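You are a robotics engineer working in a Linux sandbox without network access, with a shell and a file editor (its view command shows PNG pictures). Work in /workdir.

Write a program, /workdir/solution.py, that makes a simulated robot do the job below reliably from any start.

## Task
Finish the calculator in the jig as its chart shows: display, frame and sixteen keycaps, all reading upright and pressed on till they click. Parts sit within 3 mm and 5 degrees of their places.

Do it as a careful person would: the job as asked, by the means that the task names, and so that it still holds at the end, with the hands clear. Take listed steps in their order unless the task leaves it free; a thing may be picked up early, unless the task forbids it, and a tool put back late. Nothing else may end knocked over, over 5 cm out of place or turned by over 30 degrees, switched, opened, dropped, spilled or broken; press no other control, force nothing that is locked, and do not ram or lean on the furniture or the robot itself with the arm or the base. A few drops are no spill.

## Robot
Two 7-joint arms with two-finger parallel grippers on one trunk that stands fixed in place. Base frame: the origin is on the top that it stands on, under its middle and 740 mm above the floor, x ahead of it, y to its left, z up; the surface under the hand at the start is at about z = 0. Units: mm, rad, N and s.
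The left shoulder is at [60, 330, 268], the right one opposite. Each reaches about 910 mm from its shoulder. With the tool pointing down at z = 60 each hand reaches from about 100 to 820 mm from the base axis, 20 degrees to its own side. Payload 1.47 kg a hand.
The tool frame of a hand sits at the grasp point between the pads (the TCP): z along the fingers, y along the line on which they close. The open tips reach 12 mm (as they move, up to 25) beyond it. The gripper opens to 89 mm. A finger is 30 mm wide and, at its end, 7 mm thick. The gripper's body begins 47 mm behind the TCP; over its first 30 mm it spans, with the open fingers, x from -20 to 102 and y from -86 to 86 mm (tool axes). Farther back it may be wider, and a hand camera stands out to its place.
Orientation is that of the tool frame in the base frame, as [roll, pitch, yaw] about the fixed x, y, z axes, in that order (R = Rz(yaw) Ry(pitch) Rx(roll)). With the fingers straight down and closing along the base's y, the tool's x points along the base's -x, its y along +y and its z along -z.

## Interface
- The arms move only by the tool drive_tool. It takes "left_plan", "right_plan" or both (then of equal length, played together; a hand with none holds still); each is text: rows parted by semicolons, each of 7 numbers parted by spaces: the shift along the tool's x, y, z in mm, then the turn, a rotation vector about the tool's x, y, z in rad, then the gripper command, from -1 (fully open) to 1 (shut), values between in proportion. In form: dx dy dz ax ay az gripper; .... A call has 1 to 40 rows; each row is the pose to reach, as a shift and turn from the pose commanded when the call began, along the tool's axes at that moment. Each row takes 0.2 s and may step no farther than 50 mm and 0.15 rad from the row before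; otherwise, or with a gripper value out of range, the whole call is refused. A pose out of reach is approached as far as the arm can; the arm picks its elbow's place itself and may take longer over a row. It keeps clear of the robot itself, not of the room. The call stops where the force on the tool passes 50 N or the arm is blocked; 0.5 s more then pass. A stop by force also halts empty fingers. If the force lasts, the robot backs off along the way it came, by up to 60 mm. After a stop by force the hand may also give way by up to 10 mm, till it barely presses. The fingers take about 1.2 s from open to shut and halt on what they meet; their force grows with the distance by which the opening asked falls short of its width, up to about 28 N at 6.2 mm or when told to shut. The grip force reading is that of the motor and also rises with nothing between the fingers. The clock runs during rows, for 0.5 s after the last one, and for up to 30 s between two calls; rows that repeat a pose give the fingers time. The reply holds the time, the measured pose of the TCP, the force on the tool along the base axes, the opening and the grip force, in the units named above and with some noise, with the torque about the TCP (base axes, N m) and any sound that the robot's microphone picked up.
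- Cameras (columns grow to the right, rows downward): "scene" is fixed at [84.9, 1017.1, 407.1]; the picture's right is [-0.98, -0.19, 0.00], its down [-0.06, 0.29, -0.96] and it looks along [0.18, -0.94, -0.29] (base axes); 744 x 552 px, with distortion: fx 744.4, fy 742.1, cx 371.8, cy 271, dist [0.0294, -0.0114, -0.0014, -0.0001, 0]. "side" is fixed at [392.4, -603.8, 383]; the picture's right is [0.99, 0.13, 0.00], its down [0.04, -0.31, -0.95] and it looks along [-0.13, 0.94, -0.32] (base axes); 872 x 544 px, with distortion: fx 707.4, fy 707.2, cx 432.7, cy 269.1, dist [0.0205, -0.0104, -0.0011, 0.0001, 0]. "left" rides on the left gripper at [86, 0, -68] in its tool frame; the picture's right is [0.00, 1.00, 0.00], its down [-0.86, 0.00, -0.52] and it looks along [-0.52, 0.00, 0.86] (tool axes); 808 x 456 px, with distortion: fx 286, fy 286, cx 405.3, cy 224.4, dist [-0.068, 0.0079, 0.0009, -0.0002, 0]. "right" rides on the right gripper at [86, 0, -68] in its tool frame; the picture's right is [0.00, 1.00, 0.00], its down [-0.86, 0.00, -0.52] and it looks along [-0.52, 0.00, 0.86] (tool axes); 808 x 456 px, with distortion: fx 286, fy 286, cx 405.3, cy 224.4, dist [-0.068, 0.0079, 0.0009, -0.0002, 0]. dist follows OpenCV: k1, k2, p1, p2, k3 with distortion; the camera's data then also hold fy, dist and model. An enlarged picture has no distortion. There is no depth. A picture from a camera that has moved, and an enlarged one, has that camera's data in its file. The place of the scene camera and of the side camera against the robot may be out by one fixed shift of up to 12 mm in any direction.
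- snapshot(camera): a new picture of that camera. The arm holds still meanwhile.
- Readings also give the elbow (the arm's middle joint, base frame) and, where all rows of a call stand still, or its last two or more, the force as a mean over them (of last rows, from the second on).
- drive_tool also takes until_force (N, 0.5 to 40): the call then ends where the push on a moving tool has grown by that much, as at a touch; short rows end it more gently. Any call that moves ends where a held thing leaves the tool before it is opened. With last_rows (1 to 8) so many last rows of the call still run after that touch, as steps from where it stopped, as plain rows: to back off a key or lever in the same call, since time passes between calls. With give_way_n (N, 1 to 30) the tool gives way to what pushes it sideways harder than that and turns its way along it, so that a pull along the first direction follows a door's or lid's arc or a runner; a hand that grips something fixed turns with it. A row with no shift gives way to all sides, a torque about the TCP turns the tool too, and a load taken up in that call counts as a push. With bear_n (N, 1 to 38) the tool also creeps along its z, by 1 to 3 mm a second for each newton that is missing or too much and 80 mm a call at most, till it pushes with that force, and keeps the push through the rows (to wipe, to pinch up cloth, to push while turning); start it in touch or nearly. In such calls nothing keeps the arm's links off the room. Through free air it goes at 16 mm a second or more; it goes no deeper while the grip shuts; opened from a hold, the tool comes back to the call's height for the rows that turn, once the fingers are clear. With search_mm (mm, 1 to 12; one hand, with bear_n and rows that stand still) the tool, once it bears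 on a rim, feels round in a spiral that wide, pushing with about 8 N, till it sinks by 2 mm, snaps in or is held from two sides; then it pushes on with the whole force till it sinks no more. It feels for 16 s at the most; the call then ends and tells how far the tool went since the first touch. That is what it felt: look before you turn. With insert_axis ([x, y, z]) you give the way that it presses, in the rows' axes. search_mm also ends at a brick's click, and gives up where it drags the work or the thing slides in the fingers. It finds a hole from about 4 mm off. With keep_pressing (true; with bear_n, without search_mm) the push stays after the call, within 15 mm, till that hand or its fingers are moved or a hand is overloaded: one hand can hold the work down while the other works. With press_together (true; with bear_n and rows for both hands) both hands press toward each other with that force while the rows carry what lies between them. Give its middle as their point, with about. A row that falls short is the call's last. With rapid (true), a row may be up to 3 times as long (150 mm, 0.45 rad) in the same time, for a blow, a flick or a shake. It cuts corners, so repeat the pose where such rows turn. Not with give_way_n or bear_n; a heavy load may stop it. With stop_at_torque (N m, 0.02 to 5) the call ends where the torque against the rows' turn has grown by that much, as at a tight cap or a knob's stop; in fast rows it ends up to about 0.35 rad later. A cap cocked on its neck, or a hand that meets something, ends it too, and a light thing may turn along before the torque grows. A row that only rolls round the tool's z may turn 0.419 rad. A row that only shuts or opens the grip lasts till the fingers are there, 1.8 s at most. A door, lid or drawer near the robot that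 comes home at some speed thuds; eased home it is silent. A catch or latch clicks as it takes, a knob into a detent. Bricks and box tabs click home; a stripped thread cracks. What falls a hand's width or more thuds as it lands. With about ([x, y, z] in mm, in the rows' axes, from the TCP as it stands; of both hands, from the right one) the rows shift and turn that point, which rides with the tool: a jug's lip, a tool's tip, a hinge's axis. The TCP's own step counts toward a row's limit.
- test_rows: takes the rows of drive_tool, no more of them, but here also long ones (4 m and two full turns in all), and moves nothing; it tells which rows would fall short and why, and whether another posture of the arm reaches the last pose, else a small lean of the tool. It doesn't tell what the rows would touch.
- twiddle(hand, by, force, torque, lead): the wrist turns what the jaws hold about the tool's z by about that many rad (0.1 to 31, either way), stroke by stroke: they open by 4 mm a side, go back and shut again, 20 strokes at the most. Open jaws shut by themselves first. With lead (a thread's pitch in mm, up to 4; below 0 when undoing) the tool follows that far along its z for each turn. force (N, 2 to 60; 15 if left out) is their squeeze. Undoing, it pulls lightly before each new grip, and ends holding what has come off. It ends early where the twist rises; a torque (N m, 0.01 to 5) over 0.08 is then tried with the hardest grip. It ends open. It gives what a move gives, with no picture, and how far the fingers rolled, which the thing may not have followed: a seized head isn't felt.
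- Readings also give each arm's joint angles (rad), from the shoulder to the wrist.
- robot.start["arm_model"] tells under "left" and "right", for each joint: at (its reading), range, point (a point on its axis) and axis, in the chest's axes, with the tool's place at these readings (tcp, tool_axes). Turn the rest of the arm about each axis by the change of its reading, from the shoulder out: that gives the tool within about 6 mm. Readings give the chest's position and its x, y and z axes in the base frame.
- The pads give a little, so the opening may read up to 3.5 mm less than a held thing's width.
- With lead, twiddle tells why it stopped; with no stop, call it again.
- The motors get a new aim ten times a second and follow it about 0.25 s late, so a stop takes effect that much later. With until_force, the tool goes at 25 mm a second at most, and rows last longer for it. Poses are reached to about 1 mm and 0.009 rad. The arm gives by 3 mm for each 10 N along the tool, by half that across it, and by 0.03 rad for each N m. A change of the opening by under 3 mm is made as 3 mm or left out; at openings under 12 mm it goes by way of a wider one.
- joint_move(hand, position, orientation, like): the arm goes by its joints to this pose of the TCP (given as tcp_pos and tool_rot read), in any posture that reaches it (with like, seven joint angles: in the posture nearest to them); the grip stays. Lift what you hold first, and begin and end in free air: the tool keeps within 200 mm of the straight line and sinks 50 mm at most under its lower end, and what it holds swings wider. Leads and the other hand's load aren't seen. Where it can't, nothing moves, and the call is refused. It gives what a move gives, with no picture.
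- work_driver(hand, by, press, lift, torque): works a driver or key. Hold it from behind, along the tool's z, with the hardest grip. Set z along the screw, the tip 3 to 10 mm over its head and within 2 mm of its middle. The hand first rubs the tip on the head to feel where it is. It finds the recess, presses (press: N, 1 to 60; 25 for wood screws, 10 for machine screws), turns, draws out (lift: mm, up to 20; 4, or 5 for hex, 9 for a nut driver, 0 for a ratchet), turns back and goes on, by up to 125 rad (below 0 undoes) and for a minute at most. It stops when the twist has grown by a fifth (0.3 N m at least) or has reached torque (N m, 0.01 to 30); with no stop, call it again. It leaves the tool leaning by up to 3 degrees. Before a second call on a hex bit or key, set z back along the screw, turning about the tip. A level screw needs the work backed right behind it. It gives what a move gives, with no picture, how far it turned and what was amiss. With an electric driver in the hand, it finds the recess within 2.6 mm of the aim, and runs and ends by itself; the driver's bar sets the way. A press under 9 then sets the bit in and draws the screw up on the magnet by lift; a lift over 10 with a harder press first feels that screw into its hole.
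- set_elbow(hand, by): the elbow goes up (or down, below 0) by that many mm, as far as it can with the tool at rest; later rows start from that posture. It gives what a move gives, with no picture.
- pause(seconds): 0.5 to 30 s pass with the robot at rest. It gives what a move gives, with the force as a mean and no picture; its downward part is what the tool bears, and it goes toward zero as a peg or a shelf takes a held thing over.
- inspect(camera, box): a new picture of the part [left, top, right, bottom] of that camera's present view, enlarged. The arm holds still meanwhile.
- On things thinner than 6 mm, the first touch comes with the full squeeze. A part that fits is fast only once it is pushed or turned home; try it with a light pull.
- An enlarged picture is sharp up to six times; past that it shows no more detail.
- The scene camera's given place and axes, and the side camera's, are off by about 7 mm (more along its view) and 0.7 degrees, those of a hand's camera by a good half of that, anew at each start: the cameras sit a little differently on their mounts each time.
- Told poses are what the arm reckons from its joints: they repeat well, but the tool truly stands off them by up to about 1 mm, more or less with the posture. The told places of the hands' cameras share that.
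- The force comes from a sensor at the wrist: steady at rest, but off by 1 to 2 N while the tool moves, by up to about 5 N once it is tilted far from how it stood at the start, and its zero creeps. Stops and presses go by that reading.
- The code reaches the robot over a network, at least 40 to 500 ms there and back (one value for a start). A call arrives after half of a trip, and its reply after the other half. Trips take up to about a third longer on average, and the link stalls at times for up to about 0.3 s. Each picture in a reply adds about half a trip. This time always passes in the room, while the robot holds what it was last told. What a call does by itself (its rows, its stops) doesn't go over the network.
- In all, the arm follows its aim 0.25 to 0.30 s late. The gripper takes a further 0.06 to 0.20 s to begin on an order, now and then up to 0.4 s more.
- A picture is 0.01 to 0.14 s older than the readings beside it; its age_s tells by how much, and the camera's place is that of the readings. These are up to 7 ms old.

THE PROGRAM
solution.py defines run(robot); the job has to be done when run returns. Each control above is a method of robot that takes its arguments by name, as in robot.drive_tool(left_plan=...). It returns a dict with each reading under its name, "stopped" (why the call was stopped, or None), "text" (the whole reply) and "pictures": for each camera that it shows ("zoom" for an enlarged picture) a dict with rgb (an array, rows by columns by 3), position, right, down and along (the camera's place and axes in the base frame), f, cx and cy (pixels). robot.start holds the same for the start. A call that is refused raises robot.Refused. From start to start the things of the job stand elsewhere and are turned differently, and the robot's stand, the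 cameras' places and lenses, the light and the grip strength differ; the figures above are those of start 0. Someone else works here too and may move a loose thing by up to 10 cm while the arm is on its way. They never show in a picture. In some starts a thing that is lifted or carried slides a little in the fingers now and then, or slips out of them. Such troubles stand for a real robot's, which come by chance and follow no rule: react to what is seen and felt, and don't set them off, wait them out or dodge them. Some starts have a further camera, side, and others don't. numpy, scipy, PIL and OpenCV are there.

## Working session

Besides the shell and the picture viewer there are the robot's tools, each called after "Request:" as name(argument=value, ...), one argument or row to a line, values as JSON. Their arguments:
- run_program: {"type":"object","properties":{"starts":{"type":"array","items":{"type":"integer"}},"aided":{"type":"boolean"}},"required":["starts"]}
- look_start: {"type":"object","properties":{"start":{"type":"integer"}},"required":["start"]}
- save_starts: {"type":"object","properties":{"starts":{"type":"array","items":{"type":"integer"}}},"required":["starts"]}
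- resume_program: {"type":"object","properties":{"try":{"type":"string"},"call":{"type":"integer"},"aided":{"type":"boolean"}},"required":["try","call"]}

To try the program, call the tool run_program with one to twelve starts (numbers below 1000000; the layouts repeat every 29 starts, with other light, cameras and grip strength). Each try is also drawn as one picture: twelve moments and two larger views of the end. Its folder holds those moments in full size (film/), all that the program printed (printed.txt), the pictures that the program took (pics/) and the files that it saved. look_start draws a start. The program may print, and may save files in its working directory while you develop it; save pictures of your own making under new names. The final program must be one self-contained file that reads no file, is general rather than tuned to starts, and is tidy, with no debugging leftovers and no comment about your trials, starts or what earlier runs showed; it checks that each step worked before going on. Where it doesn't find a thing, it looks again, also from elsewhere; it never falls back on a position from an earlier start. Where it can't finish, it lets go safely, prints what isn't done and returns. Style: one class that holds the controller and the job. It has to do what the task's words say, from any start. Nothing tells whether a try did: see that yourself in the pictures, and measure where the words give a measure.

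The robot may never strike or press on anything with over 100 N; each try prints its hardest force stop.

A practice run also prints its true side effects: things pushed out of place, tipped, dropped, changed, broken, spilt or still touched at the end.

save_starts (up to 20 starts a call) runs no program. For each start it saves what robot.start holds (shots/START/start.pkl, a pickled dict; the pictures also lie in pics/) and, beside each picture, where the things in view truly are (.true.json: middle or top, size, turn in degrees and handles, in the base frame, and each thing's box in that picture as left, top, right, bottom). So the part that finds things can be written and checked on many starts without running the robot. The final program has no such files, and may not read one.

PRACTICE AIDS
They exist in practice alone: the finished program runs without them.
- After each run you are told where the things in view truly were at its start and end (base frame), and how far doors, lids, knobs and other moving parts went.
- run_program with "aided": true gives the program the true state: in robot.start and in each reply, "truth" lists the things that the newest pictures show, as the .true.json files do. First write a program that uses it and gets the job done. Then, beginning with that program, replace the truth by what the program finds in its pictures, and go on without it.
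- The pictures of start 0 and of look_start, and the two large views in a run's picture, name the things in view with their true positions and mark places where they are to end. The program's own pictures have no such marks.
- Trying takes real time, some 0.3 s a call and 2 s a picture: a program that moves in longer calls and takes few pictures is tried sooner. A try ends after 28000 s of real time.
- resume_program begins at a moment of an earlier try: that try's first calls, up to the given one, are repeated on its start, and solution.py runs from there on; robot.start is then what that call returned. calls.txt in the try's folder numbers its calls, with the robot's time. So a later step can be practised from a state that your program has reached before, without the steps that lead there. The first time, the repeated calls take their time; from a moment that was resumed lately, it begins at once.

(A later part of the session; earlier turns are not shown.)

```bash
cd /workdir; ./ev.sh 19 7 20 10 5 27; grep -h -m2 take_aim runs/021_*/log.txt | cut -c24-150
```

```text
== /workdir/runs/021_start19
 90 129 plan_direct display -> (display w32.0 [-1.01 -0. 19.55] r-0.20/-0.0)
 122 144 take_aim -> <[407.6 164.7 51. ] h-1.57 p-0.20> [[-0.1, -0.5], [-0.1, -0.7], [-0.1, -0.7], [0.1, -0.9]]
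 127 147 bear_down 12 0.2  (([407.9, 164.7, 52.3]), False)
 130 150 bear_down 28 0.2  (([408.6, 164.6, 51. ]), True)
 134 152 install display -> True
 152 STOPPED <[370.6 89.9 78.3] h-1.10 p0.01> row 9 : the held thing left the tool; the commanded pose is now the measured one
 152 167 press_home -> False
 171 188 all_round frame [364. 77. 80.] -> (([360.9, 48.6, 7. ]), 'tilt 0') true [359.0, 48.0, 10.0] tilt 4
 171 188 plan_direct frame -> None
 171 193 plan_rescue frame -> (frame w44.0 [-15. -0. 15.94] r-0.00/-0.0)
 188 198 pick (frame w44.0 [-15. -0. 15.94] r-0.00/-0.0) False -> False
 209 222 all_round frame [361. 49. 14.] -> (([360.2, 50.4, 7. ]), 'tilt 0') true [359.0, 48.0, 10.0] tilt 4
 209 222 plan_direct frame -> None
 209 226 plan_rescue frame -> (frame w44.0 [-15. -0. 15.94] r-0.00/-0.0)
 264 260 bear_down 12 0.1  (([407.6, 170.5, 52.6]), False)
 267 263 bear_down 28 0.1  (([408. , 170.9, 50.9]), True)
 270 265 install frame -> True
 284 STOPPED <[284.9 367.1 52.6] h-0.10 p0.00> row 3 : the held thing left the tool; the commanded pose is now the measured one
 288 276 pick (7 w19.0 [-0.5 -0.18 17.81] r0.00/-0.4) True -> False
 308 292 all_round 7 [285. 367. 45.] -> (([284.2, 367.8, 6.5]), 'tilt 0') true [285.0, 367.0, 7.0] tilt 0
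 334 311 bear_down 12 0.3  (([352.5, 211.7, 55. ]), True)
 338 313 install 7 -> True
 528 457 pick (1 w19.0 [-0. 0. 17.5] r-0.00/0.0) True -> False
 557 477 bear_down 12 0.2  (([294.5, 212.1, 57.8]), True)
 561 479 install 1 -> True
 561 480 plan_direct 2 -> None
 561 529 plan_rescue 2 -> (2 w19.0 [-2.16 -0. 21.05] r-0.48/-0.0)
 601 534 move_elbow -40 -> None -1.12
 603 536 move_elbow -60 -> None -1.31
 607 538 move_elbow 200 -> None -0.34
 649 568 bear_down 12 0.3  (([293.8, 183.8, 56.9]), True)
 652 570 install 2 -> True
 714 620 plan_direct C -> (C w19.0 [-1.01 -0. 20. ] r-0.20/0.0)
 733 634 take_aim -> <[268.6 213.3 57.1] h-0.00 p-0.21> [[0.2, 0.7]]
 738 638 bear_down 12 0.3  (([268.7, 213.2, 59.1]), False)
 741 640 bear_down 28 0.3  (([268.2, 212.9, 57.6]), True)
 744 642 install C -> True
worst check    check 1.6 frame 0.87 [1.01 0.41 0.01]
Not fitted: []
== /workdir/runs/021_start7
 383 406 plan_direct - -> None
 383 485 plan_rescue - -> None
 383 485 install - -> False
 465 543 plan_direct = -> None
 465 561 plan_rescue = -> (= w19.0 [ 1.54 0. 20.77] r0.34/0.0)
 530 598 bear_down 12 0.5  (([215.3, 106.2, 55.6]), True)
 533 600 install = -> True
 566 630 all_round - [134. 376. 13.] -> (([134.5, 376. , 6.5]), 'tilt 0') true [135.0, 376.0, 7.0] tilt 0
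 570 631 plan_direct - -> None
 570 658 plan_rescue - -> (- w26.0 [ 3.11 0. 18.03] r-0.48/-33.3)
 592 664 move_elbow -40 -> None -1.03
 594 665 move_elbow -60 -> None -1.24
 596 666 move_elbow 200 -> None -0.44
 600 668 move_elbow -40 -> None -0.93
 602 669 move_elbow -60 -> None -1.2
 604 671 move_elbow 200 -> None -0.3
 607 672 pick (- w26.0 [ 3.11 0. 18.03] r-0.48/-33.3) False -> False
 626 687 all_round - [134. 376. 13.] -> (([134.4, 376. , 6.5]), 'tilt 0') true [135.0, 376.0, 7.0] tilt 0
 630 688 plan_direct - -> None
 630 725 plan_rescue - -> (- w26.0 [ 3.11 0. 18.03] r-0.48/-33.3)
 655 731 move_elbow -40 -> None 0.27
 658 732 move_elbow -60 -> None -1.07
 660 733 move_elbow 200 -> None -0.48
 663 735 move_elbow -40 -> None -0.98
 665 736 move_elbow -60 -> None -1.23
 668 737 move_elbow 200 -> None -0.36
 671 739 pick (- w26.0 [ 3.11 0. 18.03] r-0.48/-33.3) False -> False
 690 754 all_round - [134. 376. 13.] -> (([134.5, 375.9, 6.5]), 'tilt 0') true [135.0, 376.0, 7.0] tilt 0
 695 755 plan_direct - -> None
 695 788 plan_rescue - -> (- w26.0 [ 3.11 0. 18.03] r-0.48/-33.3)
 721 793 move_elbow -40 -> None -0.97
 723 794 move_elbow -60 -> None -1.22
 726 795 move_elbow 200 -> None -0.35
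 729 796 move_elbow -40 -> None -0.7
 730 797 move_elbow -60 -> None -0.7
 732 798 move_elbow 200 -> None -0.35
 736 799 pick (- w26.0 [ 3.11 0. 18.03] r-0.48/-33.3) False -> False
 754 813 all_round - [135. 376. 13.] -> (([134. , 376.2, 6.5]), 'tilt 0') true [135.0, 376.0, 7.0] tilt 0
 759 814 plan_direct - -> None
 759 859 plan_rescue - -> (- w26.0 [ 6.75 -0. 17.21] r-0.61/-36.0)
 788 864 move_elbow -40 -> None 0.57
 791 865 move_elbow -60 -> None 0.57
 793 866 move_elbow 200 -> None 0.57
 796 868 move_elbow -40 -> None 0.61
 800 869 move_elbow -60 -> None 0.61
 801 870 move_elbow 200 -> None 0.61
 805 871 pick (- w26.0 [ 6.75 -0. 17.21] r-0.61/-36.0) False -> False
 824 884 all_round - [134. 376. 13.] -> (([134.2, 376. , 6.5]), 'tilt 0') true [135.0, 376.0, 7.0] tilt 0
 824 884 plan_direct - -> None
 824 914 plan_rescue - -> (- w26.0 [ 3.11 0. 18.03] r-0.48/-33.3)
 849 920 move_elbow -40 -> None -0.96
 851 921 move_elbow -60 -> None -1.23
 854 922 move_elbow 200 -> None -0.3
 857 923 move_elbow -40 -> None -0.81
 858 924 move_elbow -60 -> None -0.8
 861 925 move_elbow 200 -> None -0.29
 864 926 pick (- w26.0 [ 3.11 0. 18.03] r-0.48/-33.3) False -> False
 882 939 all_round - [134. 376. 13.] -> (([134.2, 375.9, 6.5]), 'tilt 0') true [135.0, 376.0, 7.0] tilt 0
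 886 940 plan_direct - -> None
 886 969 plan_rescue - -> (- w26.0 [ 6.75 -0. 17.21] r-0.61/-36.0)
 909 975 move_elbow -40 -> None 1.17
 911 975 move_elbow -60 -> None 1.33
 914 976 move_elbow 200 -> None 0.33
 917 978 move_elbow -40 -> None 1.18
 919 979 move_elbow -60 -> None 1.34
 922 979 move_elbow 200 -> None 0.34
 925 981 pick (- w26.0 [ 6.75 -0. 17.21] r-0.61/-36.0) False -> False
 944 994 all_round - [134. 376. 13.] -> (([134.4, 376. , 6.5]), 'tilt 0') true [135.0, 376.0, 7.0] tilt 0
 944 995 plan_direct - -> None
 944 1030 plan_rescue - -> (- w26.0 [ 3.11 0. 18.03] r-0.48/-33.3)
 973 1035 move_elbow -40 -> None -0.93
 976 1036 move_elbow -60 -> None -0.95
 979 1037 move_elbow 200 -> None -0.95
 982 1039 move_elbow -40 -> None -0.95
 984 1040 move_elbow -60 -> None -0.95
 987 1041 move_elbow 200 -> None -0.95
 990 1042 pick (- w26.0 [ 3.11 0. 18.03] r-0.48/-33.3) False -> False
 1009 1057 all_round - [134. 376. 13.] -> (([134.1, 375.9, 6.5]), 'tilt 0') true [135.0, 376.0, 7.0] tilt 0
 1014 1058 plan_direct - -> None
 1014 1092 plan_rescue - -> (- w26.0 [ 3.11 0. 18.03] r-0.48/-33.3)
 1040 1096 move_elbow -40 -> None 0.7
 1042 1097 move_elbow -60 -> None 0.69
 1044 1098 move_elbow 200 -> None 0.35
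 1046 1099 move_elbow -40 -> None 0.7
 1048 1100 move_elbow -60 -> None 0.7
 1050 1101 move_elbow 200 -> None 0.35
 1054 1103 pick (- w26.0 [ 3.11 0. 18.03] r-0.48/-33.3) False -> False
 1072 1116 all_round - [134. 376. 13.] -> (([134.5, 376. , 6.5]), 'tilt 0') true [135.0, 376.0, 7.0] tilt 0
 1072 1116 plan_direct - -> None
 1072 1145 plan_rescue - -> (- w26.9 [ 3.11 0. 18. ] r-0.48/41.3)
 1098 1150 move_elbow -40 -> None -0.94
 1100 1151 move_elbow -60 -> None -1.21
 1102 1152 move_elbow 200 -> None -0.44
 1106 1153 move_elbow -40 -> None -0.94
 1108 1154 move_elbow -60 -> None -1.21
 1110 1155 move_elbow 200 -> None -0.46
 1113 1157 pick (- w26.9 [ 3.11 0. 18. ] r-0.48/41.3) False -> False
 1132 1170 all_round - [135. 376. 13.] -> (([134.5, 376.1, 6.5]), 'tilt 0') true [135.0, 376.0, 7.0] tilt 0
 1132 1171 plan_direct - -> None
 1132 1204 plan_rescue - -> (- w26.0 [ 6.75 -0. 17.21] r-0.61/-36.0)
 1160 1210 move_elbow -40 -> None -1.2
 1162 1211 move_elbow -60 -> None -1.4
 1164 1212 move_elbow 200 -> None -0.79
 1167 1213 move_elbow -40 -> None -1.24
 1169 1214 move_elbow -60 -> None -1.41
 1172 1215 move_elbow 200 -> None -0.77
 1175 1217 pick (- w26.0 [ 6.75 -0. 17.21] r-0.61/-36.0) False -> False
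 1175 1217 install - -> False
worst check    check 1.6 = 0.88 [ 0.48 -0.3   0.01]
Not fitted: ['6', '-']
== /workdir/runs/021_start20
 100 140 bear_down 12 -0.3  (([358.4, 120.2, 50.6]), False)
 102 142 bear_down 28 -0.3  (([357.8, 120. , 49.8]), True)
 104 144 install display -> True
 130 182 plan_direct 7 -> None
 130 205 plan_rescue 7 -> (7 w19.0 [-1.54 0. 20.77] r-0.34/0.0)
 180 236 bear_down 12 -0.1  (([302.8, 161.4, 56.3]), True)
 183 238 install 7 -> True
 223 275 plan_direct / -> None
 223 288 plan_rescue / -> (/ w23.3 [-0.96 0. 23.18] r-0.48/-13.2)
 264 308 pick (/ w19.0 [-0. -0. 17.5] r-0.00/-0.0) True -> False
 277 322 bear_down 12 -0.1  (([302.7, 78.7, 55. ]), True)
 280 323 install / -> True
 330 387 plan_direct 6 -> None
 330 413 plan_rescue 6 -> (6 w19.0 [-1.54 -0. 20.77] r-0.34/0.0)
 382 441 bear_down 12 -0.1  (([273.5, 105.9, 55.9]), True)
 385 443 install 6 -> True
 430 486 plan_direct 2 -> (2 w19.0 [ 1.01 0. 20. ] r0.20/0.0)
 452 503 take_aim -> <[247.8 134.9 57.9] h3.14 p0.20> [[0.2, 0.8]]
 455 505 bear_down 12 0.0  (([248.8, 135. , 58.8]), False)
 457 507 bear_down 28 0.0  (([249. , 134.5, 57.6]), True)
 461 509 install 2 -> True
 486 538 plan_direct - -> None
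 486 579 plan_rescue - -> (- w19.0 [-2.16 0. 21.05] r-0.48/0.0)
 540 608 bear_down 12 -0.2  (([244.7, 78.3, 55.7]), True)
 542 610 install - -> True
worst check    check 1.6 = 0.86 [ 0.32  0.72 -0.  ]
Not fitted: []
== /workdir/runs/021_start10
 125 STOPPED <[425. 50.7 80.1] h-0.90 p-0.00> row 10 : the held thing left the tool; the commanded pose is now the measured one
 125 166 press_home -> False
 box frame 0.81 [433.5 40.4 15.3]
 141 195 all_round frame [426. 44. 80.] -> (([433.5, 40.4, 15.3]), 'tilt 8') true [434.0, 41.0, 15.0] tilt 8
 141 208 plan_rescue frame -> (frame w44.7 [-0.35 -0.3 15.87] r-0.05/0.1)
 201 238 bear_down 12 -0.2  (([408.3, 169.4, 52.3]), False)
 203 240 bear_down 28 -0.2  (([408.2, 169.7, 49.7]), True)
 205 241 install frame -> True
 222 258 bear_down 12 0.0  (([352.9, 210.4, 60.8]), False)
 228 264 bear_down 12 1.6  (([352.8, 211.8, 62.5]), True)
 231 265 install 7 -> True
 316 354 plan_direct 5 -> None
 316 382 plan_rescue 5 -> (5 w19.0 [-2.16 0. 21.05] r-0.48/0.0)
 371 413 bear_down 12 -0.4  (([323. , 184. , 55.8]), True)
 374 415 install 5 -> True
 404 448 plan_direct x -> (x w19.0 [-5.91 0. 20.99] r-0.20/0.0)
 423 STOPPED <[379.9 1.5 59.6] h-2.19 p-0.00> row 14 : the held thing left the tool; the commanded pose is now the measured one
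 423 460 press_home -> False
 box x 0.8 [397.1 -56.2 9.7]
 437 476 all_round x [392. -19. 60.] -> (([397.1, -56.2, 9.7]), 'tilt 90') true [397.0, -56.0, 10.0] tilt 90
 437 484 plan_rescue x -> (x w19.0 [ 6.79 -0. 24.65] r0.94/0.0)
 491 514 all_round x [394. -39. 28.] -> (([393.6, -59.5, 6.5]), 'tilt 0') true [394.0, -59.0, 7.0] tilt 0
 511 531 bear_down 12 0.2  (([323.5, 129.4, 55.4]), True)
 514 532 install x -> True
 527 STOPPED <[285.4 50.3 72.7] h-0.68 p0.01> row 15 : the held thing left the tool; the commanded pose is now the measured one
 527 543 press_home -> False
 544 557 all_round 1 [285. 44. 67.] -> (([283.6, 31.1, 6.5]), 'tilt 0') true [284.0, 32.0, 7.0] tilt 0
 568 575 bear_down 12 -0.7  (([293.7, 211.1, 56.7]), True)
 571 576 install 1 -> True
worst check    check 1.6 frame 0.88 [ 0.27 -1.19  0.01]
Not fitted: []
== /workdir/runs/021_start5
 104 139 bear_down 12 -0.7  (([410.2, 369.9, 54.5]), False)
 110 147 bear_down 12 -0.6  (([408.8, 368.4, 48.9]), True)
 112 149 install display -> True
 172 199 plan_direct 8 -> None
 172 217 plan_rescue 8 -> (8 w19.0 [-1.54 0. 20.77] r-0.34/0.0)
 225 251 bear_down 12 0.1  (([352.9, 383.3, 55.4]), True)
 227 253 install 8 -> True
 254 276 plan_direct / -> None
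 254 288 plan_rescue / -> (/ w19.0 [-1.54 -0. 20.77] r-0.34/-0.0)
 300 318 bear_down 12 -0.2  (([352.8, 327.7, 55.3]), True)
 303 319 install / -> True
 332 342 plan_direct 5 -> None
 332 354 plan_rescue 5 -> (5 w23.3 [10. -0. 17.44] r0.00/15.0)
 343 359 pick (5 w23.3 [10. -0. 17.44] r0.00/15.0) False -> False
 box 5 0.76 [345.6 549.3 7.3]
 358 378 all_round 5 [323. 468. 13.] -> (([345.6, 549.3, 7.3]), 'tilt 4') true [345.0, 549.0, 7.0] tilt 0
 372 385 pick (5 w19.0 [-0. -0. 17.5] r-0.00/-0.0) True -> False
 393 403 bear_down 12 0.3  (([324. , 384.5, 55.7]), True)
 395 405 install 5 -> True
 457 451 plan_direct 1 -> None
 457 464 plan_rescue 1 -> (1 w23.3 [-10. 0. 17.44] r0.00/-15.0)
 473 STOPPED <[362.3 268.1 31.3] h-1.66 p-0.00> row 1 : the force on the tool passed its limit at 50 N (the readings are from after the
 484 478 pick (1 w19.0 [ 0. 0. 17.5] r0.00/0.0) True -> False
 505 497 bear_down 12 0.2  (([294.9, 412.2, 55.8]), True)
 507 498 install 1 -> True
 582 561 bear_down 12 0.3  (([295. , 328. , 55.8]), False)
 585 564 bear_down 28 0.3  (([295.1, 327.9, 55.8]), False)
 593 569 bear_down 32 0.2  (([296.5, 327.2, 62.7]), True)
 594 STOPPED <[294.5 327.4 78.5] h-1.58 p-0.00> row 3 : the held thing left the tool; the commanded pose is now the measured one
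 594 569 press_on_top (- w19.0 [ 0.27 0.21 16.67] r-0.00/-0.2) <[294.7 327.6 54.7] h-1.57 p-0.00> -> True
 594 569 install - -> True
 655 639 plan_direct + -> None
 655 665 plan_rescue + -> (+ w23.3 [-1.49 0. 17.59] r-0.20/-15.3)
 701 685 pick (+ w19.0 [ 0. 0. 17.5] r0.00/0.0) True -> False
 719 701 bear_down 12 0.3  (([265.8, 327.1, 56.3]), True)
 722 703 install + -> True
worst check    check 1.6 frame 0.78 [ 1.32 -1.71  0.  ]
Not fitted: []
== /workdir/runs/021_start27
 256 287 plan_direct 5 -> None
 256 315 plan_rescue 5 -> (5 w19.0 [-3.57 -0. 19.77] r0.61/0.0)
 305 336 pick (5 w19.0 [-0. -0. 17.5] r-0.00/-0.0) True -> False
 box 5 0.75 [210.7 -5.9 9.5]
 320 355 all_round 5 [260. -65. 13.] -> (([210.7, -5.9, 9.5]), 'tilt 89') true [211.0, -6.0, 10.0] tilt 90
 320 365 plan_rescue 5 -> (5 w19.0 [17.2 0. 24. ] r0.94/-0.1)
 376 398 all_round 5 [247. -41. 27.] -> (([251.9, -56.1, 6.5]), 'tilt 0') true [252.0, -56.0, 7.0] tilt 0
 398 416 bear_down 12 0.3  (([273.4, 133.2, 55.5]), True)
 400 418 install 5 -> True
 524 541 plan_direct - -> (- w19.0 [-5.91 0. 20.99] r-0.20/0.0)
 552 557 take_aim -> <[233.1 77.3 57.3] h-3.14 p-0.20> [[0.9, -0.3]]
 555 560 bear_down 12 0.2  (([233. , 77.4, 58.2]), False)
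 558 562 bear_down 28 0.2  (([233.3, 77.3, 57.2]), True)
 560 564 install - -> True
 600 600 look_at_held -> False (0 w19.0 [ 0.09 0.22 17.36] r0.00/-0.5) 0.770 [-0.6 -0.1 -0. ] tilt 0
 600 600 take_aim -> None [[0.4, -0.1]]
 603 605 look_at_held -> False (0 w19.0 [ 0.09 0.22 17.36] r0.00/-0.5) 0.771 [-0.5 -0. 0.1] tilt 0
 603 605 take_aim -> None [[0.2, -0.1]]
 606 610 look_at_held -> False (0 w19.0 [ 0.09 0.22 17.36] r0.00/-0.5) 0.775 [-0.4 -0. 0.2] tilt 0
 606 610 take_aim -> None [[0.1, -0.1]]
 609 616 look_at_held -> False (0 w19.0 [ 0.09 0.22 17.36] r0.00/-0.5) 0.778 [-0.6 -0.3 -0. ] tilt 0
 609 616 take_aim -> None [[0.2, -0.1]]
 612 622 look_at_held -> False (0 w19.0 [ 0.09 0.22 17.36] r0.00/-0.5) 0.774 [-0.5 -0.1 0.3] tilt 0
 612 622 take_aim -> None [[0.2, -0.1]]
 612 622 press_home -> False
 643 646 bear_down 12 -0.2  (([215. , 133.5, 55.5]), True)
 645 648 install 0 -> True
worst check    check 1.6 frame 0.89 [ 0.68 -0.02  0.  ]
Not fitted: []
<[407.7 169.7  49. ] h1.56 p-0.00> [[-0.0, 0.3], [0.0, 0.3], [-0.1, 0.2], [-0.2, 0.1]]
<[408.3 169.7  50.8] h-1.57 p0.01> [[0.3, 0.1], [0.3, 0.1], [0.4, 0.1]]
<[407.6 164.7  51. ] h-1.57 p-0.20> [[-0.1, -0.5], [-0.1, -0.7], [-0.1, -0.7], [0.1, -0.9]]
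<[407.7 170.8  51.1] h-1.57 p0.00> [[-1.5, -1.4], [-0.3, -0.9], [-0.2, -1.1], [-0.1, -1.1]]
<[358.  120.9  49.3] h1.58 p-0.00> [[0.1, 0.3], [0.1, 0.3], [-0.0, 0.1], [-0.1, 0.0]]
<[357.2 120.4  51. ] h-1.57 p0.00> [[-2.6, -0.9], [-0.8, 0.4], [-0.7, 0.3], [-0.4, 0.1]]
<[357.5 120.1  49.1] h-1.57 p-0.00> [[-0.4, -0.1], [-0.5, 0.1], [-0.5, -0.0], [-0.4, 0.0]]
<[357.6 118.9  50.3] h1.56 p0.01> [[-0.1, 0.1], [-0.1, 0.2], [-0.4, -0.2]]
<[408.4 368.9  49.3] h1.57 p-0.00> [[0.4, -0.7], [0.4, -0.5], [0.2, -0.8], [0.1, -0.9]]
<[408.4 369.1  49.2] h1.57 p-0.00> [[0.3, -0.5], [0.4, -0.4], [0.3, -0.6], [0.2, -0.8]]
<[358.  120.5  49. ] h1.57 p-0.00> [[0.2, 0.3], [0.2, 0.5], [0.1, 0.4], [0.0, 0.4]]
<[358.7 120.2  51.5] h1.57 p0.01> [[0.8, 0.3], [0.7, 0.5], [0.5, 0.4]]
```

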